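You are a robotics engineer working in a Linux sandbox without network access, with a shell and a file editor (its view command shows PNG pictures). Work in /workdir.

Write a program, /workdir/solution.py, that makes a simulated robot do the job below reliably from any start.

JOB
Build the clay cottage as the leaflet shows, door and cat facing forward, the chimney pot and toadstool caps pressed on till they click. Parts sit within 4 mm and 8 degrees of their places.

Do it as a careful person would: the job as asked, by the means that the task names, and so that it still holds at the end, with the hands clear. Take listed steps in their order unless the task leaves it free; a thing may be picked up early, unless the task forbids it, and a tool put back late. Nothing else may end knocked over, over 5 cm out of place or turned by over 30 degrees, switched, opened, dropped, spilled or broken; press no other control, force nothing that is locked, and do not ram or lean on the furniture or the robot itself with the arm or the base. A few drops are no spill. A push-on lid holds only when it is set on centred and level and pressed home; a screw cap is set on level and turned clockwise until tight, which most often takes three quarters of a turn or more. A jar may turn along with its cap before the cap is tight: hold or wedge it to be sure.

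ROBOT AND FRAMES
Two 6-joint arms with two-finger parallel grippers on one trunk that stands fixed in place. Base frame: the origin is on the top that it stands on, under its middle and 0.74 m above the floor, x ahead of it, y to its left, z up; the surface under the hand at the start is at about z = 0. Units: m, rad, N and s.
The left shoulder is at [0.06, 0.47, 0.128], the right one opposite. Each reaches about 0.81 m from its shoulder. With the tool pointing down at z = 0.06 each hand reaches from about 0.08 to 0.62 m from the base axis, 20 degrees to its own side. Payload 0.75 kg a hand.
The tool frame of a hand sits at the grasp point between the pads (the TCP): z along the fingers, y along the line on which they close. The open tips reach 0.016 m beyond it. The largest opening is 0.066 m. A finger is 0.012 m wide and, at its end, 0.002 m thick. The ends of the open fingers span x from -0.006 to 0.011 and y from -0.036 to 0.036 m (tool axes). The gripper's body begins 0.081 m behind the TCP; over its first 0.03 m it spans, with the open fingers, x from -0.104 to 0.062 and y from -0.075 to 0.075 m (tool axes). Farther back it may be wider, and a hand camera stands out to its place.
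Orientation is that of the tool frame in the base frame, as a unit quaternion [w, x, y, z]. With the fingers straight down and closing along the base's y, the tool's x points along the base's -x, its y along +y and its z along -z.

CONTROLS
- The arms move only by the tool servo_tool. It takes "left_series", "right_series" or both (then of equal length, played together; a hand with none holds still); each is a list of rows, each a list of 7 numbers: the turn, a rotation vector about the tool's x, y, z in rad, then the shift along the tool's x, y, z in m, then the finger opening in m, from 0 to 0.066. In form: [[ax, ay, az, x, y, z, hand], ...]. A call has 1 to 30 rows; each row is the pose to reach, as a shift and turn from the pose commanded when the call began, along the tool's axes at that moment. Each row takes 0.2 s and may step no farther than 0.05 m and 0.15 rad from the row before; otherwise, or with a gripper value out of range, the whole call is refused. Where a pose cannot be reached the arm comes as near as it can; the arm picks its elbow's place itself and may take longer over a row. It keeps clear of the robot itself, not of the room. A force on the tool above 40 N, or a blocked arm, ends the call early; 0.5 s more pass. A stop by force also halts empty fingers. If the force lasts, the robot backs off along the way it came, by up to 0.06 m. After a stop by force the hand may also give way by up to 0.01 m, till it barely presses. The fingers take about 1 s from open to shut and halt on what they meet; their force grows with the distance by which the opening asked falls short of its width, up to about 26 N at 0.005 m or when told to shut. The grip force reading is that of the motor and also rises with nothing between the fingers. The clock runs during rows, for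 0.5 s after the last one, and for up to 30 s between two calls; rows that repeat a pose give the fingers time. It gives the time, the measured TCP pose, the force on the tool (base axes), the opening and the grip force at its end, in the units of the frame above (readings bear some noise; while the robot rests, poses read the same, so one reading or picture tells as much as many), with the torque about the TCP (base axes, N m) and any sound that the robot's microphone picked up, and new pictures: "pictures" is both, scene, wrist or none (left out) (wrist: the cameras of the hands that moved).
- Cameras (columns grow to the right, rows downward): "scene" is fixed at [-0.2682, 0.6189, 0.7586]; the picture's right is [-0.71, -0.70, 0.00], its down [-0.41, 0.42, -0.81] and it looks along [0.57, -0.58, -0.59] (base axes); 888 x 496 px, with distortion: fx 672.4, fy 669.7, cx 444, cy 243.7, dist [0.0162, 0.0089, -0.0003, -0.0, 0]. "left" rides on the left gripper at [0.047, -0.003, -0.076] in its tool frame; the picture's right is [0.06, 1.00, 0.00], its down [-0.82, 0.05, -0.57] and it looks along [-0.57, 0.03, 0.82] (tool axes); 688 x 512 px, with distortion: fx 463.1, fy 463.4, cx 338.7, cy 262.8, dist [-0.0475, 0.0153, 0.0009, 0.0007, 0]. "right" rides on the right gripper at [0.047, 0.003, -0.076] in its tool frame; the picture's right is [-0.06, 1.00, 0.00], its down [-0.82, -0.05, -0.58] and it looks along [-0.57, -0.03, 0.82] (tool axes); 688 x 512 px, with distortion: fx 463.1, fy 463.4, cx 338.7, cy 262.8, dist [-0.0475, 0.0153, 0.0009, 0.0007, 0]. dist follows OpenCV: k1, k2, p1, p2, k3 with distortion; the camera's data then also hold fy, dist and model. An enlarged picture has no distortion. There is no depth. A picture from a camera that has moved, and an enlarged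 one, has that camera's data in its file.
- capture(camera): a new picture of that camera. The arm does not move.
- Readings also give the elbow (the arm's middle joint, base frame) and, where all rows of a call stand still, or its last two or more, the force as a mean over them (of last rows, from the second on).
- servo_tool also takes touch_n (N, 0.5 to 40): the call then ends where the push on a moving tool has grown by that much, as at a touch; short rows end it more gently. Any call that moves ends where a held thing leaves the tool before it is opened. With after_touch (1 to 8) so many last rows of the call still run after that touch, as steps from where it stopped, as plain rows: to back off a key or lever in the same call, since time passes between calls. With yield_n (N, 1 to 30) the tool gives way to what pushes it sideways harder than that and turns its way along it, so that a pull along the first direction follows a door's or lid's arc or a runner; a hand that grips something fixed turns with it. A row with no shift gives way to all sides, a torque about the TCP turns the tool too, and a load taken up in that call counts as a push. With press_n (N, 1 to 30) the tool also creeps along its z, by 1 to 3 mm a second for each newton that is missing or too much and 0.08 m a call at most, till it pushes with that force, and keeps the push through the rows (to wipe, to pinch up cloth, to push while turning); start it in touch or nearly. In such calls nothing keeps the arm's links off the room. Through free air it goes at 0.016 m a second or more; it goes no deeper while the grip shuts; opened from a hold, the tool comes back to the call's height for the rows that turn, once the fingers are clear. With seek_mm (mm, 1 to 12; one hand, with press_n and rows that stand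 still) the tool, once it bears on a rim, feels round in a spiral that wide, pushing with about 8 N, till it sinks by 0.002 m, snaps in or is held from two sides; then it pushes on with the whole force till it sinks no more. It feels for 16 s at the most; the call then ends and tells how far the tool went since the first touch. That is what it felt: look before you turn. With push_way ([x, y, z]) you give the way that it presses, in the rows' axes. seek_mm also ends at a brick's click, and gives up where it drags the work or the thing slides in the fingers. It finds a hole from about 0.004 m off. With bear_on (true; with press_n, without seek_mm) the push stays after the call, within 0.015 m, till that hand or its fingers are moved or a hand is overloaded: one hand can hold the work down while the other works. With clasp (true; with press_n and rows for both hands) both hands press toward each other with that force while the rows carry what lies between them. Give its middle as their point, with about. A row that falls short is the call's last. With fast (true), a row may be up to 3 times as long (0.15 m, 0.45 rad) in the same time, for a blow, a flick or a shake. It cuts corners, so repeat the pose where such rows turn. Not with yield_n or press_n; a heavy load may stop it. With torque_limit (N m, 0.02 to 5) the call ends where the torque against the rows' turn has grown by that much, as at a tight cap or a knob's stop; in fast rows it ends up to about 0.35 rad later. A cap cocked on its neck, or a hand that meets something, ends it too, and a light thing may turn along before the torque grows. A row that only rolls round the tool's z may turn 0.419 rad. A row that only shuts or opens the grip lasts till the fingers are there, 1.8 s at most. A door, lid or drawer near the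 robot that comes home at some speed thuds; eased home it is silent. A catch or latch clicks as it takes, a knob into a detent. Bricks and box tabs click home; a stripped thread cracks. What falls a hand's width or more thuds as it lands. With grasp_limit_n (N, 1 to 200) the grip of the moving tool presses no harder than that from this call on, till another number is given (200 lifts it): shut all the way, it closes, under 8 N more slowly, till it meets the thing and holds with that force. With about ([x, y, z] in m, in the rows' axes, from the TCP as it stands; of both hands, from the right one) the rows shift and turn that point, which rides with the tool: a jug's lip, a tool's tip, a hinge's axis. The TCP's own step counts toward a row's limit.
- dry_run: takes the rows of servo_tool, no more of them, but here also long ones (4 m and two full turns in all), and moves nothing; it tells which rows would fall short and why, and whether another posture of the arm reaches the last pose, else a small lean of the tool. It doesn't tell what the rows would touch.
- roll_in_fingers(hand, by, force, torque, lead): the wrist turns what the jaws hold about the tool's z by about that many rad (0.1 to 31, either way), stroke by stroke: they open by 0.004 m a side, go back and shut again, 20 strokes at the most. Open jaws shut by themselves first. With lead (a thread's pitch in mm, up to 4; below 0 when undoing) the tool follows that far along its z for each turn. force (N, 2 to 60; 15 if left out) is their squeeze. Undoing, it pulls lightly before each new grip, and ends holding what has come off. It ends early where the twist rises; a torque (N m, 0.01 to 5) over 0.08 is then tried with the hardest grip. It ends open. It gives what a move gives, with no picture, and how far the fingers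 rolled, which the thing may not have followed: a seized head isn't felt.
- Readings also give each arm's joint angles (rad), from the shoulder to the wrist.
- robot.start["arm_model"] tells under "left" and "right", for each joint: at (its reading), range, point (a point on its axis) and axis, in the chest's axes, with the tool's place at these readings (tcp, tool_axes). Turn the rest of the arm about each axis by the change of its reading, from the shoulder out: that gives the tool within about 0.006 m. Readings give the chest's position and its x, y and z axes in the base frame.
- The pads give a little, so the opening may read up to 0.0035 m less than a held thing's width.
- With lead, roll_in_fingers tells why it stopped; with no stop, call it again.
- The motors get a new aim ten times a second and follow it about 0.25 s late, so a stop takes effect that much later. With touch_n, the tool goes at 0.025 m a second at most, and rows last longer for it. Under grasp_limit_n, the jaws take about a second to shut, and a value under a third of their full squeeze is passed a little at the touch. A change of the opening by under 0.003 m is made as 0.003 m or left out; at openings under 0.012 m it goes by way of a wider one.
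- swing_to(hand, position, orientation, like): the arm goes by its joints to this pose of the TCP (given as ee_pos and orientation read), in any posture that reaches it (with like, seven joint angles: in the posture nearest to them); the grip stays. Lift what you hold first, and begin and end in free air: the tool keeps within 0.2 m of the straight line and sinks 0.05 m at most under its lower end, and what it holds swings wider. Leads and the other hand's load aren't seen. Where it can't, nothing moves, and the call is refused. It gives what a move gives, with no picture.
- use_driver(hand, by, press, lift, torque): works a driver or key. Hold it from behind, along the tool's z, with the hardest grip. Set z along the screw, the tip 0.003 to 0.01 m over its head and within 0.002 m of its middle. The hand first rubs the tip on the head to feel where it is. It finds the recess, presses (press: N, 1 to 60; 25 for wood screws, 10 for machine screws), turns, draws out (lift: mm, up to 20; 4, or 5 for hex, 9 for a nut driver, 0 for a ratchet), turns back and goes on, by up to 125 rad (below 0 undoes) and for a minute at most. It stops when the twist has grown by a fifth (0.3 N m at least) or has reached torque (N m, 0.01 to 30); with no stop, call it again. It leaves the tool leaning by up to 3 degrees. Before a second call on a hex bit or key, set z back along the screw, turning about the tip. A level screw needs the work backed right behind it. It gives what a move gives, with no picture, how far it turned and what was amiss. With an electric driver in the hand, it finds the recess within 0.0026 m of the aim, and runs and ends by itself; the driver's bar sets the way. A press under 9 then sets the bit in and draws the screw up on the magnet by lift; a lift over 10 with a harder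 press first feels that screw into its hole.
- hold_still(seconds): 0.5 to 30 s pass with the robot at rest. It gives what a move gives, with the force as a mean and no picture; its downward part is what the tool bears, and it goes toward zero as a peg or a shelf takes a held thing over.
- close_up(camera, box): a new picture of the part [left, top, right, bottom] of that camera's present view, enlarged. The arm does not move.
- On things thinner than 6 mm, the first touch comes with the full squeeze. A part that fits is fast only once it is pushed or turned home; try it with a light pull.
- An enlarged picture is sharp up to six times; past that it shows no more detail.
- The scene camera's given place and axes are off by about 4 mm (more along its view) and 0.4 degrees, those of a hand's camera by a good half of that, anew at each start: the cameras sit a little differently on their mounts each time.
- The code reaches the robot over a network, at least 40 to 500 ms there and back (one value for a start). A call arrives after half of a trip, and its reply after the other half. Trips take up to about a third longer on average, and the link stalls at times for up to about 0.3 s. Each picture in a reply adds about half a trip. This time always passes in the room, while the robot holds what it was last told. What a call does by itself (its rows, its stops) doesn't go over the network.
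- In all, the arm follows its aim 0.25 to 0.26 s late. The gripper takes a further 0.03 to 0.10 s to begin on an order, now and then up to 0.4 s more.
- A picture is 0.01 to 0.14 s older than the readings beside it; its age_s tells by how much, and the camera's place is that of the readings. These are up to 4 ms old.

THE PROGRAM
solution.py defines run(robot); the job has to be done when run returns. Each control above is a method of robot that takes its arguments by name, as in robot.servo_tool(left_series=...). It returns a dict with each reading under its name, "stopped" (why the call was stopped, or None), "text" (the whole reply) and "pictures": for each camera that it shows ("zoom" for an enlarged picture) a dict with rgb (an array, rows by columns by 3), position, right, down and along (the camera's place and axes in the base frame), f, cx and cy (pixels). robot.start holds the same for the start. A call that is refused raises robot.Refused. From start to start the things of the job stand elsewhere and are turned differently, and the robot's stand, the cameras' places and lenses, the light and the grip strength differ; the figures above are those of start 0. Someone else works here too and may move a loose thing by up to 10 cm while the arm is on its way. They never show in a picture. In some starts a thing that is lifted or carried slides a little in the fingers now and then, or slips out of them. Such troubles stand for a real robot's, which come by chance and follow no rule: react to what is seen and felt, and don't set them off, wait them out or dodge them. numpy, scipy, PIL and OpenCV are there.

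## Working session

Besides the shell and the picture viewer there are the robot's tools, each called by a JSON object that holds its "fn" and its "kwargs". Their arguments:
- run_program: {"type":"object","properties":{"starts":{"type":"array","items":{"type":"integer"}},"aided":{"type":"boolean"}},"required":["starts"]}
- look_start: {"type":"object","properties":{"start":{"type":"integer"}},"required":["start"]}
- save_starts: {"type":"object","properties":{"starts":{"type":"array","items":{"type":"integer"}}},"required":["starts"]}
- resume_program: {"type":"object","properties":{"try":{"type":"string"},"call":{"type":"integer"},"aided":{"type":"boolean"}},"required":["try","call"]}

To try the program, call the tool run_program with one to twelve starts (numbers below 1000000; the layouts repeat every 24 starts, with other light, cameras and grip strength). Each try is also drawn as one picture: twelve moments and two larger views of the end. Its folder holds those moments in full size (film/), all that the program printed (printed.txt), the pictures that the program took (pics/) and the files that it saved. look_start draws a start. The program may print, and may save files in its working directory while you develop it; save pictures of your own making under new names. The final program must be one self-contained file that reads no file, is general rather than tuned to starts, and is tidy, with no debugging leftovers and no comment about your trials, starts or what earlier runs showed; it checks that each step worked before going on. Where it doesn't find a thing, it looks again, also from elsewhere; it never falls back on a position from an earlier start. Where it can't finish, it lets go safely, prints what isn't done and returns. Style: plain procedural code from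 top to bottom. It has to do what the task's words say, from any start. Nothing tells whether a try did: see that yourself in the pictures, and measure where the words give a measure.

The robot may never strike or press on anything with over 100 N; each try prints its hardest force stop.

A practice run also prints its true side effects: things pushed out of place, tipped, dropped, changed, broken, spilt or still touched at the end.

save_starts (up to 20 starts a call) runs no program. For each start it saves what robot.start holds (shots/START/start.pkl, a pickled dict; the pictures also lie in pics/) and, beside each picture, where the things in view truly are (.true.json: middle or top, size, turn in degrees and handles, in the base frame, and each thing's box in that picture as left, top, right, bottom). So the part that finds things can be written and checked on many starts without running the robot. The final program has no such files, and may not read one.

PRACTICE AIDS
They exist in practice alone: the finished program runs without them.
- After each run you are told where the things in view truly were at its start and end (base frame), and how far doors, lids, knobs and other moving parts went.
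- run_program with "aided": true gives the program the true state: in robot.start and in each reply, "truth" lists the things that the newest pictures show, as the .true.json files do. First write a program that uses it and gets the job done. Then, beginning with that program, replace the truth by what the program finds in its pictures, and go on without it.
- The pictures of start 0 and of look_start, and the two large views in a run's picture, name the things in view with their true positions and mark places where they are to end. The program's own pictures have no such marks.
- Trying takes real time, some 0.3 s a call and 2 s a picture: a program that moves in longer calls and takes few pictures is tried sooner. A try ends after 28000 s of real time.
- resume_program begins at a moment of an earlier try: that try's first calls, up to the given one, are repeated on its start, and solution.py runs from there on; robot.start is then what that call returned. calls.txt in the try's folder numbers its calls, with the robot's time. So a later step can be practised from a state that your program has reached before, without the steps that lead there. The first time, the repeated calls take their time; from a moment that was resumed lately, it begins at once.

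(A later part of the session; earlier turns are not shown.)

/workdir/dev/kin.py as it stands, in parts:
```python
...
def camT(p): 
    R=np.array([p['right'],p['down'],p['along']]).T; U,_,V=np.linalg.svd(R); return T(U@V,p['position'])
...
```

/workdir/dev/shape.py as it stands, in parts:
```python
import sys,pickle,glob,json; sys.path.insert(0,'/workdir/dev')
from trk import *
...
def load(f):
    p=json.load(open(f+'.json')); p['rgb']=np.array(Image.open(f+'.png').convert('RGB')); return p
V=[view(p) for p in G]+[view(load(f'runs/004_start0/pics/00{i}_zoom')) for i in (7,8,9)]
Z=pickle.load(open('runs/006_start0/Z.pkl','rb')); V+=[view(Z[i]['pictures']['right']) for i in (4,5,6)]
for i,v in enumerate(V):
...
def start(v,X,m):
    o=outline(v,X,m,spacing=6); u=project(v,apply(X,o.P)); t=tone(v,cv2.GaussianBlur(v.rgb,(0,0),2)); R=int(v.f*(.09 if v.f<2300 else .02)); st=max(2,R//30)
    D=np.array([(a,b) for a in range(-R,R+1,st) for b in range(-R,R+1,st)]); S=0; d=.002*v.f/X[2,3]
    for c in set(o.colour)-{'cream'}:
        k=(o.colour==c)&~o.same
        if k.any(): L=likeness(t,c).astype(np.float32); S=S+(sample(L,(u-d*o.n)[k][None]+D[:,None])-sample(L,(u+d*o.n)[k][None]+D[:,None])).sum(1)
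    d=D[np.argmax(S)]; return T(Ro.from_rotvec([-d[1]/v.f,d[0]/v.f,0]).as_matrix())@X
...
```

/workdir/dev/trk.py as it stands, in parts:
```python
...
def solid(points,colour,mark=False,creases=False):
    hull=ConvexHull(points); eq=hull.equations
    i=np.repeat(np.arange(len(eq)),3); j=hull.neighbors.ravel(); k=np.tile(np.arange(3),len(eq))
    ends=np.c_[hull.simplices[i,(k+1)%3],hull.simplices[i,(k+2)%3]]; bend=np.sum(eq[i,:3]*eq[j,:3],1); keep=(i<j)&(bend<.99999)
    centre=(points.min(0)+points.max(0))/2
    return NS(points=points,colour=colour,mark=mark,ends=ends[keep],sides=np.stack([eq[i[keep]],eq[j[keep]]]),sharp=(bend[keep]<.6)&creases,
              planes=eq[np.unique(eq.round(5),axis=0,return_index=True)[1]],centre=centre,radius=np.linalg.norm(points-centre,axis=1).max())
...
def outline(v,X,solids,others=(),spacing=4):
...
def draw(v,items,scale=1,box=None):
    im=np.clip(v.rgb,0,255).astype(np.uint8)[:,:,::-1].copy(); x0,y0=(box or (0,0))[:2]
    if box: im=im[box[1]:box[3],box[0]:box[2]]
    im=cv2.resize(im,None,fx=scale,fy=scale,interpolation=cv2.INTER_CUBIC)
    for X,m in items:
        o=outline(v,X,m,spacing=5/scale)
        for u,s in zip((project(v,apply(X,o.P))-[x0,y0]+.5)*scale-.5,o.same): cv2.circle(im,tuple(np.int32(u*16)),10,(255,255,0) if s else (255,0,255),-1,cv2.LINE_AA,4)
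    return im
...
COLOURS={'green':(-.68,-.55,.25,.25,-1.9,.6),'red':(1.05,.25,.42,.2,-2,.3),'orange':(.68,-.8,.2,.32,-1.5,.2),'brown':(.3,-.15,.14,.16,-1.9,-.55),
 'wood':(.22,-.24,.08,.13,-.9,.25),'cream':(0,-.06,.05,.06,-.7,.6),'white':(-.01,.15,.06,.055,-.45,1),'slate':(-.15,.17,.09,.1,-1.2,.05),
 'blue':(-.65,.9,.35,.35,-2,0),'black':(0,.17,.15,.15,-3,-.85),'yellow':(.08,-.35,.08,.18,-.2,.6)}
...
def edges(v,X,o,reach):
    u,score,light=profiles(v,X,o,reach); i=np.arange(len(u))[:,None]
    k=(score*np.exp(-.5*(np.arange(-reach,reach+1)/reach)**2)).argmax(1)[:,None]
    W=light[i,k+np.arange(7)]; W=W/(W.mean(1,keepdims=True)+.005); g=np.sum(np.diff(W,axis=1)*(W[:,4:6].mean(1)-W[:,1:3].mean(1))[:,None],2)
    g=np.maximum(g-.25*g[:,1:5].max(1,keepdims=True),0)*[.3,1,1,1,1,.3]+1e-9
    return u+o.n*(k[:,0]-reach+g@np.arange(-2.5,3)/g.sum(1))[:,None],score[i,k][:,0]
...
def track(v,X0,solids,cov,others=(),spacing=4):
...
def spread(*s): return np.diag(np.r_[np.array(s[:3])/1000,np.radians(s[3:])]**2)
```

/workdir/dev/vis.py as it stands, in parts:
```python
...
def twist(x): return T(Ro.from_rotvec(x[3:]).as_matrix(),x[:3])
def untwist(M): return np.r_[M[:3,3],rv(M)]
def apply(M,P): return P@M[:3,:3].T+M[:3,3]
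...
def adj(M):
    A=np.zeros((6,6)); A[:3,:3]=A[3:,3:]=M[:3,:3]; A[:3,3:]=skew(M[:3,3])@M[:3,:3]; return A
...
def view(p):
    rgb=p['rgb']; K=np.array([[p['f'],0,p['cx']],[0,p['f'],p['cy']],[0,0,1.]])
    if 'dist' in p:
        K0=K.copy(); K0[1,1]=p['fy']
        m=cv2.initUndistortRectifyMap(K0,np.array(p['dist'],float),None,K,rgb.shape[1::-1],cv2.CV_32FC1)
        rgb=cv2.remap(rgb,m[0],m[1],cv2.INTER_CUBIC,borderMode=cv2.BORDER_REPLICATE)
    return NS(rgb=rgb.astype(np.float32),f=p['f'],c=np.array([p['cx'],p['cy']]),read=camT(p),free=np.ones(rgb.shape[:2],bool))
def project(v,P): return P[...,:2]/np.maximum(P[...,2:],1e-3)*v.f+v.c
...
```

View /workdir/v/a.png

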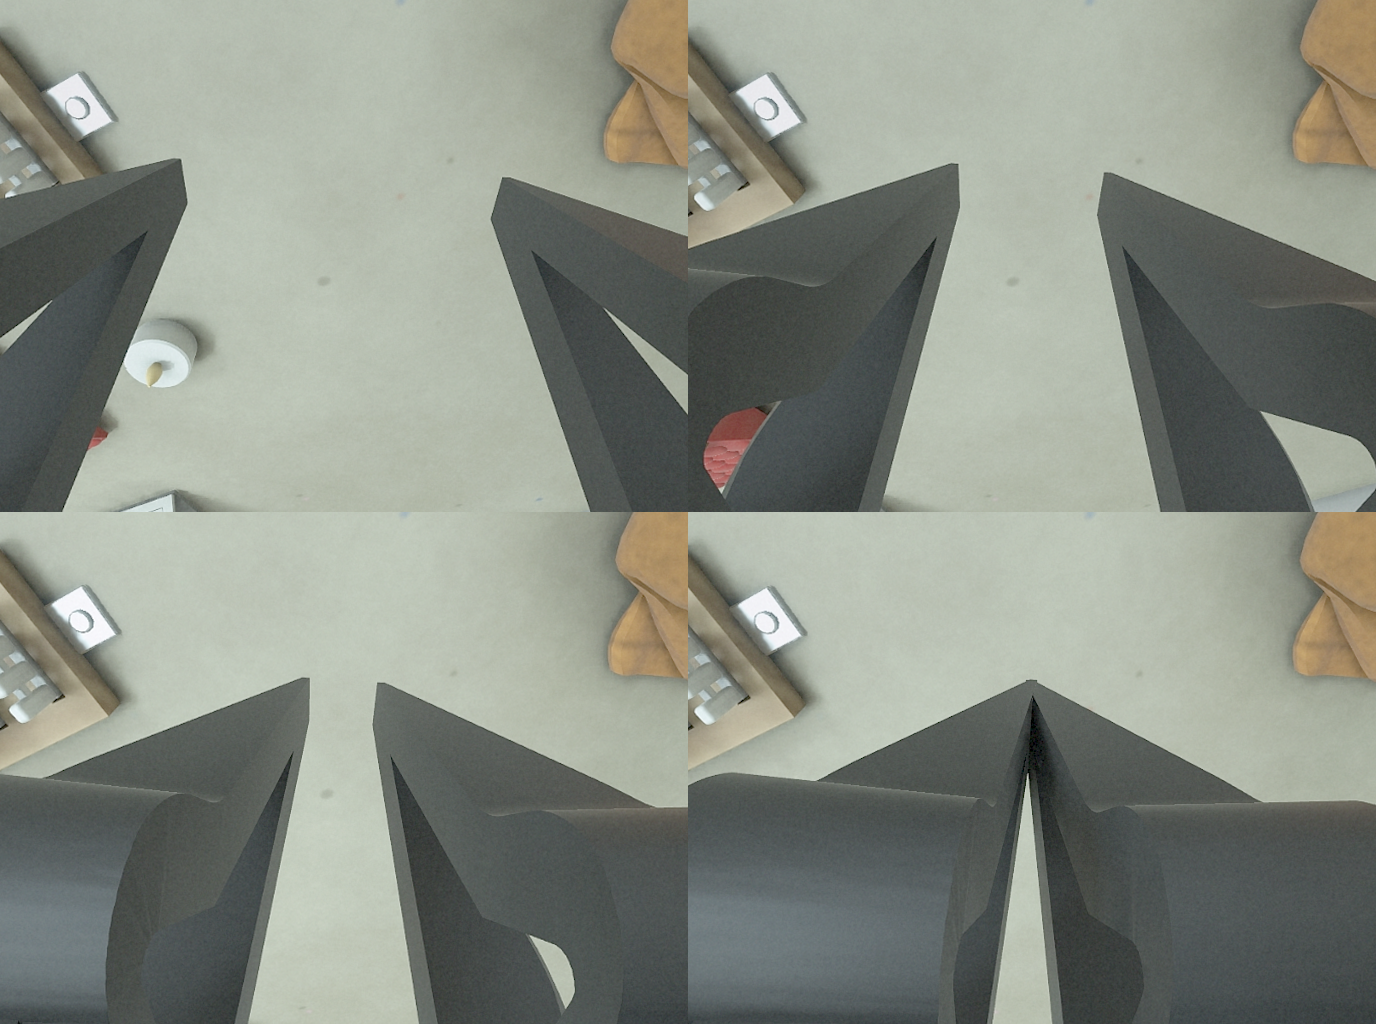

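```bash
cd /workdir; cat > dev/fingerfit.py <<'E'
import sys,pickle,glob; sys.path.insert(0,'/workdir/dev')
from trk import *
from scipy.optimize import least_squares
from scipy.sparse import lil_matrix
np.set_printoptions(linewidth=200,precision=2,suppress=True)
S=[]
for f in sorted(glob.glob('runs/009*/F.pkl')):
    S.append([(view(r['pictures']['left']),r['left_grip_width'],inv(camT(r['pictures']['left']))@rT('left',r),'left') for r in pickle.load(open(f,'rb'))[:4]])
for i in range(24):
    r=pickle.load(open(f'shots/{i}/start.pkl','rb'))
    for h in('left','right'): S.append([(view(r['pictures'][h]),r[h+'_grip_width'],inv(camT(r['pictures'][h]))@rT(h,r),h)])
for h in('left','right'):
    M=np.array([untwist(inv(s[0][2])) for s in S[3:] if s[0][3]==h]); print(h,M.mean(0)*1000,M.std(0)*1000)
COLOURS['black']=(0,.17,.3,.3,-4,-.75)
def fn(p,w): 
    return [np.array([[p[0],s*(w/2+p[2]),p[4]],[p[0],s*(w/2+p[3]),p[4]],[p[1],s*(w/2+p[10]),p[9]],[p[1],s*(w/2+p[10]+1.5),p[9]],[p[5],s*(w/2+p[7]+2),-20],[p[5],s*(w/2+p[8]),-20],[p[6],s*(w/2+p[7]),-20],[p[6],s*(w/2+p[8]),-20]])/1000 for s in(-1,1)]
p0=np.array([10.5,-1,0,1.5,15.5,15,-12,1.5,22,15.5,0.]); p=p0.copy()
for s in S:
    for v,w,X,h in s:
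        a=v.rgb[::4,::4].reshape(-1,3); a=a[a[:,1]>70]; v.table=np.median(a,0); v.free[250:,:]=False; v.free[250:330,180:500]=True
cov=spread(2.5,2.5,2.5,.25,.25,.25)
def atcam(X): return adj(inv(X))@cov@adj(inv(X)).T
mk=lambda p,w:[solid(P,'black') for P in fn(p,w*1000)]
D=[]
for s in S:
    v,w,X,h=s[0]; t=track(v,X,mk(p,w),atcam(X)+spread(0,0,0,2,2,2)); D.append(untwist(t.X@inv(X))*1000)
D=np.array(D); D[:,3:]=0
for k,s in enumerate(S):
    v,w,X,h=s[0]; t=track(v,X,mk(p,w),atcam(X)); D[k]=untwist(t.X@inv(X))*1000
for reach in (30,24,20,16,12,8,6,4,3,3):
    obs=[]
    for k,s in enumerate(S):
        for v,w,X,h in s:
            Y=twist(D[k]/1000)@X; o=outline(v,Y,mk(p,w),spacing=6); g,sc=edges(v,Y,o,reach); obs.append((k,v,w,X,o,g,sc))
    def part(p,d,ob):
        k,v,w,X,o,g,sc=ob; A=np.vstack(fn(p,w*1000)); a,b,t=o.bary.T; P=A[8*o.k+a.astype(int)]*(1-t[:,None])+A[8*o.k+b.astype(int)]*t[:,None]
        return np.sum((project(v,apply(twist(d/1000)@X,P))-g)*o.n,1)
    n=len(p)+6*len(S)
    for it in range(4):
        pr=np.r_[np.full(len(p),1/4.),np.tile([1/2.3]*3+[1/4.]*3,len(S))]**2; H=np.diag(pr); b=-pr*np.r_[p-p0,D.ravel()]; R=[]
        for ob in obs:
            k=ob[0]; x=np.r_[p,D[k]]; r=part(p,D[k],ob); J=np.array([(part(*np.split(x+.01*e,[len(p)]),ob)-r)/.01 for e in np.eye(len(x))]).T
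            w=ob[-1]/(1+(r/(reach/5))**2); i=np.r_[np.arange(len(p)),len(p)+6*k+np.arange(6)]; H[np.ix_(i,i)]+=J.T@(J*w[:,None]); b[i]-=J.T@(w*r); R.append(r)
        x=np.linalg.solve(H,b); p=p+x[:len(p)]; D=D+x[len(p):].reshape(-1,6)
    print(reach,p,np.median(abs(np.concatenate(R))).round(2))
print('sd',np.sqrt(np.diag(inv(H)))[:len(p)+6]); print('mount',D.mean(0),D.std(0)); print(D[:3]); print([round(float(np.median(abs(r))),2) for r in R])
print(np.array([s[0][0].table for s in S[3:]]).astype(int).reshape(-1,6)[:12])
cv2.imwrite('v/a.png',np.vstack([np.hstack([draw(ob[1],[(twist(D[ob[0]]/1000)@ob[3],mk(p,ob[2]))],1,(0,100,688,340)) for ob in obs[i:i+2]]) for i in(0,2,20)]))
E
time python3 dev/fingerfit.py
```

```text
left [  47.18   -2.7   -76.11 -489.86 -461.68 1459.25] [1.08 1.05 0.18 1.32 1.12 1.19]
right [  46.93    2.88  -75.43 -468.79 -497.77 1574.53] [0.82 0.74 0.16 1.5  1.14 0.93]
30 [  8.87  -1.25  -0.25   1.5   18.86  16.26 -15.28   3.51  19.66  18.83  -0.16] 0.17
24 [  8.86  -1.15  -0.19   1.47  18.72  16.31 -15.58   3.82  19.28  18.74  -0.23] 0.12
20 [  8.85  -1.14  -0.18   1.47  18.44  16.3  -15.38   3.77  18.96  18.42  -0.24] 0.11
16 [  8.85  -1.14  -0.18   1.47  18.    16.17 -15.23   3.72  18.9   17.99  -0.24] 0.11
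12 [  8.84  -1.13  -0.18   1.47  17.9   16.17 -15.16   3.7   18.79  17.85  -0.25] 0.1
8 [  8.84  -1.13  -0.18   1.47  17.59  16.09 -15.01   3.67  18.69  17.52  -0.25] 0.1
6 [  8.84  -1.13  -0.18   1.47  17.38  16.03 -14.91   3.64  18.68  17.3   -0.26] 0.1
4 [  8.83  -1.13  -0.17   1.48  17.08  15.94 -14.75   3.61  18.65  16.97  -0.26] 0.1
3 [  8.82  -1.13  -0.17   1.5   16.82  15.87 -14.67   3.59  18.6   16.69  -0.26] 0.1
3 [  8.82  -1.14  -0.16   1.5   16.78  15.88 -14.62   3.57  18.48  16.65  -0.26] 0.1
sd [0.33 0.33 0.06 0.09 0.28 0.33 0.39 0.09 0.13 0.24 0.04 0.16 0.3  0.25 1.35 1.55 0.51]
mount [-0.21  0.65 -0.92 -0.06 -0.28 -0.76] [1.56 1.45 2.79 1.84 1.21 1.92]
[[ 2.2  -2.06 -4.87  1.5  -3.79 -1.71]
 [ 2.05  2.91 -3.31  3.39 -1.53 -1.23]
 [-2.02  1.57 -4.57 -0.83 -2.11 -1.01]]
[0.22, 0.51, 0.12, 0.22, 0.24, 0.65, 0.3, 0.26, 0.6, 0.79, 0.15, 0.26, 0.11, 0.11, 0.05, 0.12, 0.07, 0.12, 0.07, 0.07, 0.08, 0.06, 0.12, 0.06, 0.07, 0.07, 0.07, 0.06, 0.05, 0.09, 0.09, 0.05, 0.08, 0.16, 0.11, 0.08, 0.06, 0.08, 0.07, 0.06, 0.06, 0.08, 0.06, 0.08, 0.11, 0.06, 0.07, 0.09, 0.11, 0.14, 0.05, 0.06, 0.14, 0.07, 0.07, 0.06, 0.12, 0.06, 0.06, 0.08]
[[222 229 194 161 165 140]
 [153 164 140 150 167 147]
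 [145 155 136 151 162 140]
 [120 139 115 168 180 155]
 [129 142 123 152 160 134]
 [160 169 140 161 169 143]
 [156 182 136 155 170 150]
 [144 156 131 152 162 137]
 [139 146 115 156 165 138]
 [141 148 125 161 169 141]
 [155 162 138 150 156 131]
 [174 190 150 165 175 148]]
real	0m6.176s
user	0m7.777s
sys	0m0.351s
```

```bash
cd /workdir; sed -i 's/for reach in (30,24,20,16,12,8,6,4,3,3):/for reach in (30,24,20,16,12,8,6)+(5,)*25+(3,3):/; s/^    print(reach,p,/    if reach==3: print(reach,p,/' dev/fingerfit.py; sed -i 's/v.free\[250:330,180:500\]=True/v.free[250:400,180:500]=w>.04/' dev/fingerfit.py; python3 dev/fingerfit.py | head -12
```

```text
left [  47.18   -2.7   -76.11 -489.86 -461.68 1459.25] [1.08 1.05 0.18 1.32 1.12 1.19]
right [  46.93    2.88  -75.43 -468.79 -497.77 1574.53] [0.82 0.74 0.16 1.5  1.14 0.93]
3 [  8.75  -1.17  -0.12   1.54  16.13  16.   -14.13   3.41  17.12  15.89  -0.25] 0.1
3 [  8.77  -1.17  -0.13   1.53  16.14  16.02 -14.17   3.43  17.09  15.93  -0.25] 0.1
sd [0.33 0.33 0.06 0.1  0.25 0.33 0.42 0.13 0.12 0.22 0.04 0.18 0.29 0.24 1.35 1.8  0.54]
mount [-0.21  0.22 -0.32 -0.01 -0.29 -0.74] [1.56 1.42 2.78 1.82 1.21 1.91]
[[ 2.19 -2.57 -4.23  0.87 -3.8  -0.87]
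 [ 2.01  2.18 -2.7   0.53 -1.12 -0.89]
 [-1.95  0.91 -3.95 -2.96 -2.82 -0.15]]
[0.27, 0.42, 0.11, 0.22, 0.11, 0.47, 0.31, 0.27, 0.35, 0.81, 0.13, 0.25, 0.1, 0.12, 0.04, 0.09, 0.06, 0.11, 0.07, 0.06, 0.07, 0.06, 0.12, 0.07, 0.07, 0.07, 0.07, 0.05, 0.05, 0.07, 0.11, 0.05, 0.07, 0.18, 0.12, 0.08, 0.06, 0.08, 0.07, 0.07, 0.06, 0.06, 0.06, 0.07, 0.11, 0.06, 0.07, 0.09, 0.11, 0.14, 0.05, 0.06, 0.12, 0.08, 0.07, 0.06, 0.13, 0.06, 0.06, 0.08]
[[222 229 194 161 165 140]
 [153 164 140 150 167 147]
```

```bash
cd /workdir
python3 - <<'E'
import sys,pickle,json; sys.path.insert(0,'/workdir/dev')
from trk import *
np.set_printoptions(linewidth=200,precision=2,suppress=True)
for i in range(0,24,3):
    r=pickle.load(open(f'shots/{i}/start.pkl','rb'))
    print(i,r['chest position'],r['chest axes'][0],r['chest axes'][2],[untwist(inv(rT(h,r))@fk(h,rq(h,r)))[:3]*1000 for h in('left','right')],r['left_ee_pos'],r['right_ee_pos'])
print([k for k in r]); print({k:v for k,v in r['pictures']['right'].items() if k!='rgb'})
print(open('shots/0/pics/000_scene.true.json').read()[:1500])
E
```

```text
0 [-0.0001, 0.0, 0.128] [1.0, 0.0004, 0.0] [0.0, 0.0, 1.0] [array([ 0.23, -0.07, -0.38]), array([ 0.36, -0.26, -0.49])] [0.3964, 0.4694, 0.2718] [0.2987, -0.4161, 0.2777]
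3 [-0.0001, 0.0, 0.1277] [1.0, 0.0004, 0.0] [0.0, 0.0, 1.0] [array([-0.14,  0.23, -0.26]), array([ 0.27, -0.21, -0.18])] [0.3507, 0.0352, 0.2107] [0.3397, -0.3396, 0.2849]
6 [-0.0, 0.0001, 0.128] [1.0, 0.0, 0.0] [0.0, 0.0, 1.0] [array([ 0.33,  0.05, -0.21]), array([-0.25, -0.13,  0.05])] [0.2881, -0.0079, 0.2111] [0.328, -0.4565, 0.268]
9 [-0.0001, 0.0001, 0.128] [1.0, 0.0, 0.0] [0.0, 0.0, 1.0] [array([-0.13,  0.33, -0.08]), array([0.28, 0.2 , 0.  ])] [0.3953, 0.4694, 0.2033] [0.2859, -0.3057, 0.3279]
12 [0.0, 0.0001, 0.1279] [1.0, 0.0004, 0.0] [0.0, 0.0, 1.0] [array([0.13, 0.29, 0.38]), array([ 0.26, -0.31, -0.23])] [0.3962, 0.4691, 0.2523] [0.2631, -0.3664, 0.2576]
15 [-0.0, 0.0001, 0.1279] [1.0, 0.0, 0.0] [0.0, 0.0, 1.0] [array([ 0.45, -0.11, -0.35]), array([ 0.25, -0.18,  0.07])] [0.3965, 0.4697, 0.2581] [0.3147, -0.3765, 0.2625]
18 [-0.0002, 0.0001, 0.1282] [1.0, 0.0, 0.0] [0.0, 0.0, 1.0] [array([0.12, 0.29, 0.12]), array([-0.12, -0.11, -0.11])] [0.3967, 0.4701, 0.2737] [0.2844, -0.4391, 0.2804]
21 [-0.0, -0.0, 0.128] [1.0, 0.0004, 0.0] [0.0, 0.0, 1.0] [array([-0.07, -0.31,  0.11]), array([0.45, 0.11, 0.26])] [0.3949, 0.4697, 0.2029] [0.2612, -0.3274, 0.3234]
['stopped', 'text', 'clock', 'left_ee_pos', 'left_orientation', 'left_wrist_force', 'left_moment', 'left_grip_width', 'left_gripper_force', 'left_joint angles', 'left_elbow', 'right_ee_pos', 'right_orientation', 'right_wrist_force', 'right_moment', 'right_grip_width', 'right_gripper_force', 'right_joint angles', 'right_elbow', 'chest position', 'chest axes', 'pictures', 'arm_model']
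{'position': array([ 0.21, -0.33,  0.4 ]), 'right': array([ 0.06,  1.  , -0.01]), 'down': array([ 0.82, -0.04,  0.57]), 'along': array([ 0.57, -0.04, -0.82]), 'f': 463.1, 'cx': 338.7, 'cy': 262.8, 'fy': 463.4, 'dist': array([-0.05,  0.02,  0.  ,  0.  ,  0.  ]), 'model': 'radial', 'age_s': 0.032}
{"time_s": 0.0, "things": [{"name": "cottage lawn", "centre": [0.162, -0.131, 0.008], "size": [0.196, 0.152, 0.016], "yaw": 13.0, "tilt": 0, "foot_top_z": [0.0, 0.016], "box": [506, 266, 648, 363]}, {"name": "battery tea light", "centre": [0.14, 0.02, 0.018], "size": [0.038, 0.038, 0.036], "yaw": 72.0, "tilt": 0, "foot_top_z": [0.0, 0.036], "box": [515, 353, 541, 380]}, {"name": "blue door wall", "centre": [0.215, 0.004, 0.039], "size": [0.052, 0.008, 0.068], "yaw": 0.0, "tilt": 0, "foot_top_z": [0.005, 0.073], "box": [485, 300, 513, 344]}, {"name": "window wall", "centre": [0.215, 0.039, 0.039], "size": [0.052, 0.006, 0.068], "yaw": 0.0, "tilt": 0, "foot_top_z": [0.005, 0.073], "box": [470, 310, 498, 356]}, {"name": "window wall", "centre": [0.215, 0.073, 0.039], "size": [0.052, 0.006, 0.068], "yaw": 0.0, "tilt": 0, "foot_top_z": [0.005, 0.073], "box": [455, 321, 483, 367]}, {"name": "window wall", "centre": [0.215, 0.107, 0.039], "size": [0.052, 0.006, 0.068], "yaw": 0.0, "tilt": 0, "foot_top_z": [0.005, 0.073], "box": [439, 332, 467, 379]}, {"name": "corner log", "centre": [0.196, -0.346, 0.039], "size": [0.014, 0.014, 0.068], "yaw": -90.0, "tilt": 0, "foot_top_z": [0.005, 0.073], "box": [625, 219, 637, 249]}, {"name": "corner log", "centre": [0.196, -0.39, 0.039], "size": [0.014, 0.014, 0.068], "yaw": -90.0, "tilt": 0, "foot_top_z": [0.005, 0.073], "box": [637, 209, 650, 239]}, {"name": "corner log", "centre": [0.244, -0.346, 0.039], "size": [0.014, 0.014, 0.068], "yaw": 
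```

```bash
mkdir -p /workdir/src; cd /workdir/src; cat > 1_geometry.py <<'E'
"""Builds the clay cottage of the leaflet with two arms and their hand cameras.

The cameras survey the table, which also calibrates the arms. Each part is then looked at, picked up,
lined up over its place by sight, lowered in and checked. Poses are 4 x 4 matrices in metres; the
dimensions of the parts are written in millimetres.
"""
from itertools import product
from types import SimpleNamespace as Record

import cv2
import numpy as np
from numpy.linalg import inv, norm
from scipy.spatial import ConvexHull
from scipy.spatial.transform import Rotation

MM = 0.001
DEG = np.pi / 180
UP = np.array([0.0, 0.0, 1.0])


# ---------------------------------------------------------------- poses

def frame(rotation=np.eye(3), position=(0, 0, 0)):
    pose = np.eye(4)
    pose[:3, :3], pose[:3, 3] = rotation, position
    return pose


def shift(x=0.0, y=0.0, z=0.0):
    return frame(position=(x, y, z))


def turn(axis, angle):
    i, j = {"x": (1, 2), "y": (2, 0), "z": (0, 1)}[axis]
    pose = np.eye(4)
    pose[i, i] = pose[j, j] = np.cos(angle)
    pose[i, j], pose[j, i] = -np.sin(angle), np.sin(angle)
    return pose


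def twist(step):
    """The pose made of a shift and a rotation vector."""
    return frame(Rotation.from_rotvec(step[3:]).as_matrix(), step[:3])


def untwist(pose):
    return np.r_[pose[:3, 3], Rotation.from_matrix(pose[:3, :3]).as_rotvec()]


def adjoint(pose):
    """Carries a small twist from the frame of the pose to the frame that it is given in."""
    matrix = np.zeros((6, 6))
    matrix[:3, :3] = matrix[3:, 3:] = pose[:3, :3]
    matrix[:3, 3:] = np.cross(pose[:3, 3], pose[:3, :3].T).T
    return matrix


def carried(cov, pose):
    return adjoint(pose) @ cov @ adjoint(pose).T


def spread(*sigmas):
    """The covariance of a twist from three deviations in mm and three in degrees."""
    return np.diag(np.r_[np.multiply(sigmas[:3], MM), np.multiply(sigmas[3:], DEG)] ** 2 + 1e-14)


def apply(pose, points):
    return points @ pose[:3, :3].T + pose[:3, 3]


def unit(vectors):
    return vectors / (norm(vectors, axis=-1, keepdims=True) + 1e-12)


def moved(pose, step):
    return frame(pose[:3, :3], pose[:3, 3] + step)


def between(start, end, part):
    return start @ twist(untwist(inv(start) @ end) * part)


# ---------------------------------------------------------------- arm kinematics

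SHOULDER = {"left": np.array([0.06, 0.47, 0.128]), "right": np.array([0.06, -0.47, 0.128])}
JOINT_SIGNS = {"left": np.array([-1, 1, 1, -1, 1, -1]), "right": np.ones(6)}
UPPER_ARM, FOREARM, WRIST_TO_TCP = np.array([0.05955, 0, 0.3]), 0.3, 0.1997
JOINT_LOW = np.array([-3.0, -1.75, 0.30, -2.9, 0.20, -3.0])
JOINT_HIGH = np.array([3.0, 1.20, 3.05, 2.9, 2.15, 3.0])


def links(side, q):
    """The frames at the six joints and, last, of the tool."""
    waist = frame(position=SHOULDER[side]) @ turn("z", q[0])
    shoulder = waist @ turn("y", q[1])
    elbow = shoulder @ shift(*UPPER_ARM) @ turn("y", q[2])
    forearm = elbow @ shift(z=FOREARM) @ turn("z", q[3])
    wrist = forearm @ turn("y", q[4])
    hand = wrist @ turn("z", q[5])
    return waist, shoulder, elbow, forearm, wrist, hand, hand @ shift(z=WRIST_TO_TCP)


def forward(side, q):
    return links(side, q)[-1]


def jacobian(side, q):
    """The tool's shift and turn in base axes for a change of each joint."""
    *joints, tool = links(side, q)
    axes = np.array([joint[:3, k] for joint, k in zip(joints, (2, 1, 1, 2, 1, 2))])
    levers = tool[:3, 3] - np.array([joint[:3, 3] for joint in joints])
    return np.c_[np.cross(axes, levers), axes].T


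def inverse(side, tool):
    """The joint angles for a pose of the tool, with the elbow up; the arm is stretched if it is too far."""
    x, y, z = tool[:3, 3] - tool[:3, 2] * WRIST_TO_TCP - SHOULDER[side]
    upper, kink = norm(UPPER_ARM), np.arctan2(UPPER_ARM[0], UPPER_ARM[2])
    bend = np.arccos(np.clip((x * x + y * y + z * z - upper ** 2 - FOREARM ** 2) / (2 * upper * FOREARM), -1, 1))
    lean = np.arctan2(np.hypot(x, y), z) - np.arctan2(FOREARM * np.sin(bend), upper + FOREARM * np.cos(bend))
    waist = np.arctan2(y, x)
    rest = (turn("z", waist) @ turn("y", lean + bend)).T @ tool
    return np.array([waist, lean - kink, bend + kink, np.arctan2(rest[1, 2], rest[0, 2]),
                     np.arccos(np.clip(rest[2, 2], -1, 1)), np.arctan2(rest[2, 1], -rest[2, 0])])


def joint_room(q):
    return min(np.min(q - JOINT_LOW), np.min(JOINT_HIGH - q))


def pointing(position, heading=0.0, tilt=0.0):
    """A tool that points down, with its camera behind it as seen along the heading, tilted ahead."""
    return frame(position=position) @ turn("z", heading) @ turn("y", np.pi - tilt)


E
cat > 2_shapes.py <<'E'
# ---------------------------------------------------------------- shapes

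def ring(x, y, z, radius, radius_y=None, corners=32):
    angles = np.arange(corners) * 2 * np.pi / corners
    return np.c_[x + radius * np.cos(angles), y + (radius_y or radius) * np.sin(angles), np.full(corners, z)]


def rect(x, y, z, length, width):
    return np.array([[x + a * length / 2, y + b * width / 2, z] for a, b in ((-1, -1), (1, -1), (1, 1), (-1, 1))])


def block(x, y, low, high, length, width, bevel=0.0):
    ends = [rect(x, y, z, length - 2 * bevel, width - 2 * bevel) for z in (low, high)]
    return np.vstack(ends + [rect(x, y, z, length - cut, width - 2 * bevel + cut)
                             for z in (low + bevel, high - bevel) for cut in (0, 2 * bevel) if bevel])


def lathe(x, y, profile, corners=32):
    return np.vstack([ring(x, y, z, radius, corners=corners) for radius, z in profile])


def rod(x, y, low, high, radius, bevel=0.8):
    return lathe(x, y, [(radius - bevel, low), (radius, low + bevel), (radius, high - bevel), (radius - bevel, high)])


def egg(x, y, z, a, b, c):
    return np.vstack([ring(x, y, z + c * np.sin(t), a * np.cos(t), b * np.cos(t), 16) for t in np.linspace(-1.4, 1.4, 9)])


def on_face(points, y):
    """Stands a flat outline up in the plane at y."""
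    return np.c_[points[:, 0], np.full(len(points), y), points[:, 1]]


def solid(corners, colour, creases=False):
    """The convex hull of corners given in mm. Its sharp edges show only if it has creases."""
    points = np.asarray(corners, float) * MM
    hull = ConvexHull(points)
    planes = hull.equations
    face, corner = np.divmod(np.arange(3 * len(planes)), 3)
    neighbour = hull.neighbors.ravel()
    bend = np.sum(planes[face, :3] * planes[neighbour, :3], 1)
    edge = (face < neighbour) & (bend < 0.99999)
    centre = (points.min(0) + points.max(0)) / 2
    return Record(points=points, colour=colour, flat=False, centre=centre, radius=norm(points - centre, axis=1).max(),
                  planes=planes[np.unique(planes.round(5), axis=0, return_index=True)[1]],
                  ends=np.c_[hull.simplices[face, (corner + 1) % 3], hull.simplices[face, (corner + 2) % 3]][edge],
                  sides=np.stack([planes[face[edge]], planes[neighbour[edge]]]), sharp=(bend[edge] < 0.6) & creases)


def mark(corners, colour, normal=UP):
    """A patch or the mouth of a hole: it shows in pictures but hides nothing."""
    patch = solid(np.vstack([corners + np.multiply(normal, lift) for lift in (0.02, 0.04)]), colour)
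    patch.flat = True
    return patch


def skin(solids, pitch):
    """Points spread over the surface of the solids, about a pitch apart."""
    points = []
    for body in solids:
        if not body.flat:
            for a, b, c in body.points[ConvexHull(body.points).simplices]:
                steps = int(max(norm(a - b), norm(b - c), norm(c - a)) / pitch) + 1
                i, j = np.triu_indices(steps + 1)
                points.append(a + np.outer(i / steps, b - a) + np.outer((j - i) / steps, c - a))
    points = np.vstack(points)
    points = points[np.argsort(-norm(points - points.mean(0), axis=1))]
    return points[np.unique(np.floor(points / pitch), axis=0, return_index=True)[1]]


def fingers(opening):
    """The two fingertips and, behind them, the fingers' roots, in the tool's frame."""
    def section(side, z, back, front, inner, outer, flare=0):
        return [[x, side * (opening / MM / 2 + y), z] for x, y in ((back, inner), (back, outer), (front, inner + flare), (front, outer))]
    tips = [solid(section(s, 16, -1.2, 8.8, -0.2, 1.5) + section(s, -20, -14.2, 16, 3.4, 17.1), "finger") for s in (-1, 1)]
    roots = [solid(section(s, -20, -14.2, 16, 3.4, 17.1) + section(s, -45, -24, 21, 4, 29), "finger") for s in (-1, 1)]
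    bosses = [solid(section(s, -46, -24, 27, 3.5, 42) + section(s, -57, -30, 35, 3.5, 42) + section(s, -64, -30, 35, 3.5, 42), "finger")
              for s in (-1, 1)]
    return tips + roots + bosses


GRIPPER_BODY = [solid(block(2, 0, -81, -64, 66, 150), "finger"), solid(block(-21, 0, -125, -81, 166, 150), "finger"),
                solid(block(47, 0, -90, -70, 30, 44), "finger"), solid(rod(0, 0, -235, -125, 55), "finger")]
PINCH = np.array([3.8, 0, 16]) * MM  # the middle between the very tips of the fingers


# ---------------------------------------------------------------- the kit

def socket(holds, x, y, z, heading=0, mouth=None):
    """The place of a part's foot in its holder's frame, and the mouth of the hole there."""
    return Record(holds=holds, seat=shift(x * MM, y * MM, z * MM) @ turn("z", heading * DEG), mouth=mouth)


def hole(holds, x, y, heading, size, wall):
    """A socket in a board: round if it has one size, else oblong."""
    rim = ring(0, 0, 16, size[0] / 2) if len(size) == 1 else rect(0, 0, 16, *size)
    return socket(holds, x, y, 5, heading, mark(apply(shift(x, y) @ turn("z", heading * DEG), rim), "hole in " + wall))


def kind(solids, colour, symmetry=1, sockets=(), pitch=3):
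    """A type of thing. Its symmetry is the number of headings in which it looks the same; 0 if it is round."""
    points = np.vstack([body.points for body in solids])
    return Record(solids=solids, colour=colour, symmetry=symmetry, sockets=list(sockets), skin=skin(solids, pitch * MM),
                  points=points, centre=(points.min(0) + points.max(0)) / 2, radius=norm(np.ptp(points, axis=0)) / 2)


def make_kinds():
    panel = solid(block(0, 0, 0, 68, 52, 6, 0.5), "cream")
    windows = [mark(on_face(ring(0, 42.4, 0, 14), 3 * side), "brown", (0, side, 0)) for side in (-1, 1)]
    arch = np.vstack([ring(0, 40, 0, 13), rect(0, 12.6, 0, 26, 2)])
    door = solid(np.vstack([on_face(arch, -3), on_face(arch, -4.5)]), "blue")
    fence = [solid(block(0, 0, 0, 12.7, 44, 6, 0.5), "white"), solid(block(0, 0, 22.4, 29.2, 40, 3), "white")]
    fence += [solid(block(x, 0, 12, 38, 7.7, 5.3, 0.6), "white") for x in (-18, -6, 6, 18)]
    roof = [solid(np.vstack([block(0, 0, 6.5, 11.6, 104, 104), rect(0, 0, 42.3, 104, 0.5)]), "red"),
            solid(block(0, 0, 38, 55.6, 100, 12, 0.7), "brown"), solid(block(36, 30, 15, 40.4, 20, 20, 0.7), "slate"),
            solid(rod(36, 30, 40, 49.6, 4), "slate")]
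    cat = [solid(block(0, 0, 0, 10.5, 22, 18, 0.6), "slate"), solid(egg(0, -3, 39.3, 9.3, 7.9, 7.9), "orange"),
           solid(lathe(0, -0.8, [(5.3, 10.5), (8.3, 15.5), (9.5, 20.5), (8.5, 27.5), (5.6, 33.5)], 16), "orange"),
           solid(lathe(8.8, 5.3, [(2.2, 16), (2.2, 30)], 10), "orange")]
    cat += [solid(lathe(x, -3.2, [(3.2, 44.4), (0.2, 52)], 10), "orange") for x in (-5.7, 5.7)]
    lawn_holes = [hole("light", -25, 15, 0, [38.8], "green")]
    lawn_holes += [hole("log", -25 + x, 15 + y, 0, [14.8], "green") for x, y in product((-36, 36), repeat=2)]
    lawn_holes += [hole(holds, x, y, heading, [52.8, 6.8], "green") for holds, x, y, heading in
                   (("door", -25, -21, 0), ("wall", -25, 51, 0), ("wall", -61, 15, 90), ("wall", 11, 15, 90))]
    lawn_holes += [hole("stem", x, y, 0, [14.8], "green") for x, y in ((72, 4), (60, 50))]
    lawn_holes += [hole("cat", 68, -50, 0, [22.8, 18.8], "green")]
    lawn_holes += [hole("fence", x, -62, 0, [44.8, 6.8], "green") for x in (-66, 16)]
    rack_holes = [hole(holds, 0, 34.3 * (k - 2.5), 0, [46.5 if holds == "fence" else 54.5, 8.5], "wood")
                  for k, holds in enumerate(("door", "wall", "wall", "wall", "fence", "fence"))]
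    stand_holes = [hole("log" if y > -44 else None, x, y, 0, [16.5], "wood") for y in (44, 0, -44) for x in (-24, 24)]
    leaning = turn("y", 0.516)
    return {
        "lawn": kind([solid(block(0, 0, 0, 16, 196, 152), "green")], "green", 1, lawn_holes + [socket("roof", -25, 15, 66.5)], 5),
        "rack": kind([solid(block(0, 0, 0, 16, 80, 201), "wood", True)], "wood", 1, rack_holes, 5),
        "stand": kind([solid(block(0, 0, 0, 16, 88, 128), "wood", True)], "wood", 1, stand_holes, 5),
        "leaflet": kind([solid(apply(leaning, block(2, 0, 0, 302, 4, 425)), "white")], "white", pitch=12),
        "light": kind([solid(rod(0, 0, 0, 19, 19), "white"),
                       solid(lathe(0, 0, [(3, 19), (4.7, 26), (0.4, 36)], 12), "yellow")], "white", 0),
        "log": kind([solid(rod(0, 0, 0, 68, 7), "brown")], "brown", 0),
        "wall": kind([panel] + windows, "cream", 2),
        "door": kind([panel, door], "cream"),
        "roof": kind(roof, "red", 1, [socket("pot", 36, 30, 40.4)]),
        "pot": kind([solid(rod(0, 0, 0, 25.2, 8.5), "orange"), solid(rod(0, 0, 20.2, 25.2, 9.4), "orange")], "orange", 0),
        "stem": kind([solid(rod(0, 0, 0, 38, 7), "white"), solid(rod(0, 0, 37, 46, 3.9), "white")], "white", 0,
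                     [socket("cap", 0, 0, 38)]),
        "cap": kind([solid(lathe(0, 0, [(15.5, 0), (15.5, 6), (13.3, 10), (9.7, 13), (6.1, 15.5), (3, 16.7)]), "red")], "red", 0),
        "cat": kind(cat, "orange"),
        "fence": kind(fence, "white", 2),
    }


KINDS = make_kinds()


E
cat > 3_vision.py <<'E'
# ---------------------------------------------------------------- fitting shapes to a picture

# For each colour, against that of the table: the middle and the spread of log(red / green) and of
# log(blue / green), and the range of log(brightness).
COLOURS = {
    "green": (-0.68, -0.55, 0.25, 0.25, -1.9, 0.6), "red": (1.05, 0.25, 0.42, 0.2, -2.0, 0.3),
    "orange": (0.68, -0.8, 0.2, 0.32, -1.5, 0.2), "brown": (0.3, -0.15, 0.14, 0.16, -1.9, -0.55),
    "wood": (0.22, -0.24, 0.08, 0.13, -0.9, 0.25), "cream": (0.0, -0.06, 0.05, 0.06, -0.7, 0.6),
    "white": (-0.01, 0.15, 0.06, 0.055, -0.45, 1.0), "slate": (-0.15, 0.17, 0.09, 0.1, -1.2, 0.05),
    "blue": (-0.65, 0.9, 0.35, 0.35, -2.0, 0.0), "yellow": (0.08, -0.35, 0.08, 0.18, -0.2, 0.6),
    "finger": (0.0, 0.17, 0.3, 0.3, -4.0, -0.75), "table": (0.0, 0.0, 0.05, 0.05, -0.5, 0.25),
}


def tone(view, rgb):
    level = np.log((rgb + 6) / (view.table + 6))
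    return np.stack([level[..., 0] - level[..., 1], level[..., 2] - level[..., 1], level[..., 1]], -1)


def likeness(tones, colour):
    red, blue, red_spread, blue_spread, dark, bright = COLOURS[colour]
    off = ((tones[..., 0] - red) / red_spread) ** 2 + ((tones[..., 1] - blue) / blue_spread) ** 2
    off += ((np.clip(tones[..., 2], dark, bright) - tones[..., 2]) / 0.15) ** 2
    return 1 / (1 + (off / 3) ** 2)


def table_colour(rgb, guess):
    """The colour near the guess that fills much of the picture, or the guess if there is none."""
    pixels, colour = cv2.blur(rgb, (5, 5))[::6, ::6].reshape(-1, 3), guess
    for width in (0.12, 0.08, 0.05):
        off = abs(tone(Record(table=colour), pixels))
        alike = (off[:, 0] < width) & (off[:, 1] < width) & (off[:, 2] < 0.5)
        if alike.mean() < 0.08:
            return guess
        colour = np.median(pixels[alike], 0)
    return colour


def project(view, points):
    return points[..., :2] / np.maximum(points[..., 2:], 1e-3) * view.focal + view.centre


def sample(image, pixels, border=cv2.BORDER_REPLICATE):
    places = pixels.reshape(-1, pixels.shape[-2], 2).astype(np.float32)
    return cv2.remap(image, places, None, cv2.INTER_LINEAR, borderMode=border).reshape(pixels.shape[:-1] + image.shape[2:])


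def hidden(eye, points, body, grow=0.0):
    """Which of the points a solid hides from the eye."""
    rays = points - eye
    nearest = np.clip(rays @ (body.centre - eye) / np.sum(rays * rays, 1), 0, 1)
    near = np.flatnonzero(norm(eye + nearest[:, None] * rays - body.centre, axis=1) < body.radius + 2 * abs(grow))
    result = np.zeros(len(points), bool)
    if len(near):
        rate = rays[near] @ body.planes[:, :3].T
        rate[abs(rate) < 1e-12] = 1e-12
        crossing = -(body.planes[:, :3] @ eye + body.planes[:, 3] - grow) / rate
        result[near] = np.where(rate < 0, crossing, 0).max(1) < np.where(rate > 0, crossing, 1).min(1).clip(None, 1)
    return result


def outline(view, seen, solids, others=(), spacing=4.0, whole=False):
    """Points on the edges of a shape that show in the picture, with their outward normals there.

    Seen is the shape's pose in the camera's frame; others are such poses, with solids, of what may hide it.
    """
    eye, rows = inv(seen)[:3, 3], [np.zeros((0, 7))]
    for k, body in enumerate(solids):
        facing = body.sides[..., :3] @ eye + body.sides[..., 3] > 0
        corners, rim = apply(seen, body.points), facing[0] != facing[1]
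        shown = (rim | (facing[0] & body.sharp)) & (corners[body.ends, 2] > 0.01).all(1)
        if not shown.any():
            continue
        pixels, (a, b) = project(view, corners), body.ends[shown].T
        lengths = np.minimum(norm(pixels[b] - pixels[a], axis=1), 4000)
        marks = np.arange(spacing / 2, lengths.sum(), spacing)
        edge = np.searchsorted(np.cumsum(lengths), marks).clip(0, len(lengths) - 1)
        part, a, b = 1 - (np.cumsum(lengths)[edge] - marks) / lengths[edge], a[edge], b[edge]
        part = part * corners[a, 2] / (part * corners[a, 2] + (1 - part) * corners[b, 2])
        normals = unit(pixels[b] - pixels[a])[:, ::-1] * [1, -1]
        normals *= np.sign(np.sum(normals * (pixels[a] - project(view, apply(seen, body.centre))), 1) + 1e-9)[:, None]
        rows.append(np.c_[body.points[a] + part[:, None] * (body.points[b] - body.points[a]), normals,
                          np.full(len(a), k), rim[shown][edge]])
    rows = np.vstack(rows)
    total = len(rows)
    if total and not whole:
        rows = rows[sample(view.free, project(view, apply(seen, rows[:, :3])), cv2.BORDER_CONSTANT) > 0.99]
    points, normals, owner = rows[:, :3], rows[:, 3:5], rows[:, 5].astype(int)
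    colours = np.array([body.colour for body in solids])[owner]
    shown, inner = np.ones(len(rows), bool), rows[:, 6] == 0
    outward = np.c_[normals, np.zeros(len(rows))] @ seen[:3, :3] * apply(seen, points)[:, 2:] / view.focal
    beyond = eye + 3 * (points + 2.5 * outward - eye)
    for k, body in enumerate(solids):
        if not body.flat and len(solids) > 1:
            shown &= (owner == k) | ~hidden(eye, points, body, -1e-5)
            if (colours == body.colour).any():
                inner |= (owner != k) & (colours == body.colour) & hidden(eye, beyond, body)
    for pose, bodies in others:
        nearer = apply(inv(pose) @ seen, points + unit(eye - points) * 0.003)
        for body in bodies:
            if not body.flat:
                shown &= ~hidden(inv(pose)[:3, 3], nearer, body, 0.001)
    return Record(points=points[shown], normals=normals[shown], outward=outward[shown], colours=colours[shown],
                  inner=inner[shown], share=shown.sum() / max(total, 1))


def profiles(view, seen, line, reach):
    """How well each spot across each point of an outline suits as that edge, and the light there."""
    pixels = project(view, apply(seen, line.points))
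    across = pixels[:, None] + np.arange(-reach - 3, reach + 4)[:, None] * line.normals[:, None]
    along = line.normals[:, None, ::-1] * [1, -1]
    rgb = np.maximum(sum(sample(view.rgb, across + side * along) for side in (-1.3, 0, 1.3)) / 3, 0)
    tones = tone(view, rgb)
    inside, outside = (tones[:, :-6] + tones[:, 1:-5]) / 2, (tones[:, 6:] + tones[:, 5:-1]) / 2
    step = tones[:, 4:-2] - tones[:, 2:-4]
    contrast, fit = np.sqrt(step ** 2 @ [1.5, 1.5, 1]), np.zeros(step.shape[:2])
    for colour in set(line.colours):
        k = line.colours == colour
        if colour.startswith("hole in "):
            darker = np.clip(step[k, :, 2] * 10, 0, 1) * np.clip((outside[k, :, 2] - inside[k, :, 2]) * 6, 0, 1)
            fit[k] = likeness(outside[k], colour.split()[-1]) * darker
        else:
            apart = np.where(line.inner[k, None], 0.6, 1 - 0.7 * likeness(outside[k], colour))
            fit[k] = (0.1 + 0.9 * likeness(inside[k], colour)) * apart
    suits = contrast / (contrast + 0.15) * fit * (sample(view.free, across[:, 3:-3], cv2.BORDER_CONSTANT) > 0.99)
    return pixels, suits, (rgb / 255) ** 2.2


def edges(view, seen, line, reach):
    """The picture's best edge near each point of an outline, to a fraction of a pixel, and how well it suits."""
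    pixels, suits, light = profiles(view, seen, line, reach)
    rows = np.arange(len(pixels))[:, None]
    best = (suits * np.exp(-0.5 * (np.arange(-reach, reach + 1) / reach) ** 2)).argmax(1)[:, None]
    window = light[rows, best + np.arange(7)]
    window = window / (window.mean(1, keepdims=True) + 0.005)
    slope = np.sum(np.diff(window, axis=1) * (window[:, 4:6].mean(1) - window[:, 1:3].mean(1))[:, None], 2)
    slope = np.maximum(slope - 0.25 * slope[:, 1:5].max(1, keepdims=True), 0) * [0.3, 1, 1, 1, 1, 0.3] + 1e-9
    offset = best[:, 0] - reach + slope @ np.arange(-2.5, 3) / slope.sum(1)
    return pixels + line.normals * offset[:, None], suits[rows, best][:, 0]


def slopes(view, seen, line):
    """How far each point of an outline moves outward in the picture for a twist of the shape."""
    points = apply(seen, line.points)
    depth = -np.sum(line.normals * points[:, :2], 1) / points[:, 2]
    gradient = (np.c_[line.normals, depth] * view.focal / points[:, 2:]) @ seen[:3, :3]
    return np.c_[gradient, np.cross(line.points, gradient)]


def rough_fit(view, seen, line, cov):
    """The pose within the covariance that lays the outline on the most edges, by a narrowing random search."""
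    random, root = np.random.default_rng(0), np.linalg.cholesky(cov)
    effect = slopes(view, seen, line) @ root
    reach = int(np.clip(3 * np.percentile(norm(effect, axis=1), 80), 4, 45))
    suits = profiles(view, seen, line, reach)[1].astype(np.float32)
    trials = np.vstack([np.zeros(6), random.normal(size=(1500, 6))])
    for blur in np.geomspace(max(reach / 7, 1), 1, 4):
        soft = cv2.GaussianBlur(cv2.dilate(suits, np.ones((1, 2 * int(blur / 2) + 1))), (0, 1), blur)
        soft = np.pad(soft - soft.mean(1, keepdims=True), ((0, 0), (1, 1)))
        columns = np.clip(np.rint(trials @ effect.T) + reach + 1, 0, 2 * reach + 2).astype(int)
        worth = soft[np.arange(len(effect)), columns].mean(1) - 0.002 * np.sum(trials * trials, 1)
        best = trials[np.argsort(-worth)[:40]]
        scatter = inv(np.linalg.cholesky(4 * np.eye(6) + effect.T @ effect / len(effect) / (blur / 2) ** 2))
        trials = np.vstack([best, np.repeat(best, 20, 0) + random.normal(size=(800, 6)) @ scatter])
    return seen @ twist(root @ best[0])


def track(view, guess, solids, cov, others=(), spacing=4.0):
    """Fits a shape to the picture from a guess of its pose in the camera's frame; None if too little shows."""
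    line = outline(view, guess, solids, others, spacing * 1.5)
    if len(line.points) < 8:
        return None
    seen, prior = rough_fit(view, guess, line, cov), inv(cov)
    for reach in (5, 3, 2):
        line = outline(view, seen, solids, others, spacing)
        if len(line.points) < 12:
            return None
        found, suits = edges(view, seen, line, reach)
        for _ in range(4):
            misses = np.sum((found - project(view, apply(seen, line.points))) * line.normals, 1)
            effect, weights = slopes(view, seen, line), 0.3 * spacing * suits / (1 + (misses / (0.3 * reach)) ** 2)
            info, away = effect.T @ (effect * weights[:, None]), untwist(inv(guess) @ seen)
            pull = effect.T @ (weights * misses)
            step = np.linalg.solve(info + prior, pull - prior @ away)
            seen = seen @ twist(step)
    return Record(seen=seen, info=info, pull=pull - info @ step, cov=inv(info + prior), share=line.share, count=len(misses),
                  score=float(np.mean(suits * (abs(misses) < 1.2))), stray=float(np.sqrt(away @ prior @ away)))


E
cat > build.py <<'E'
import glob,os
d=os.path.dirname(os.path.abspath(__file__))
open(d+'/../dev/cottage.py','w').write(''.join(open(f).read() for f in sorted(glob.glob(d+'/[0-9]_*.py'))).rstrip()+'\n')
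E
python3 build.py; cd ../dev; time python3 -c "
from cottage import *
print({k:(len(v.skin),len(v.solids)) for k,v in KINDS.items()})
q=np.array([.3,.1,1.4,.2,1.3,.5]); print(inverse('right',forward('right',q)), pointing((0,0,0),0,.3).round(2))"
```

```text
{'lawn': (2874, 1), 'rack': (1706, 1), 'stand': (1134, 1), 'leaflet': (1268, 1), 'light': (564, 2), 'log': (484, 1), 'wall': (911, 3), 'door': (1053, 2), 'roof': (4416, 4), 'pot': (249, 2), 'stem': (320, 2), 'cap': (320, 1), 'cat': (493, 6), 'fence': (457, 6)}
[0.3 0.1 1.4 0.2 1.3 0.5] [[-0.96  0.    0.3   0.  ]
 [ 0.    1.    0.    0.  ]
 [-0.3   0.   -0.96  0.  ]
 [ 0.    0.    0.    1.  ]]
real	0m0.611s
user	0m0.702s
sys	0m0.039s
```

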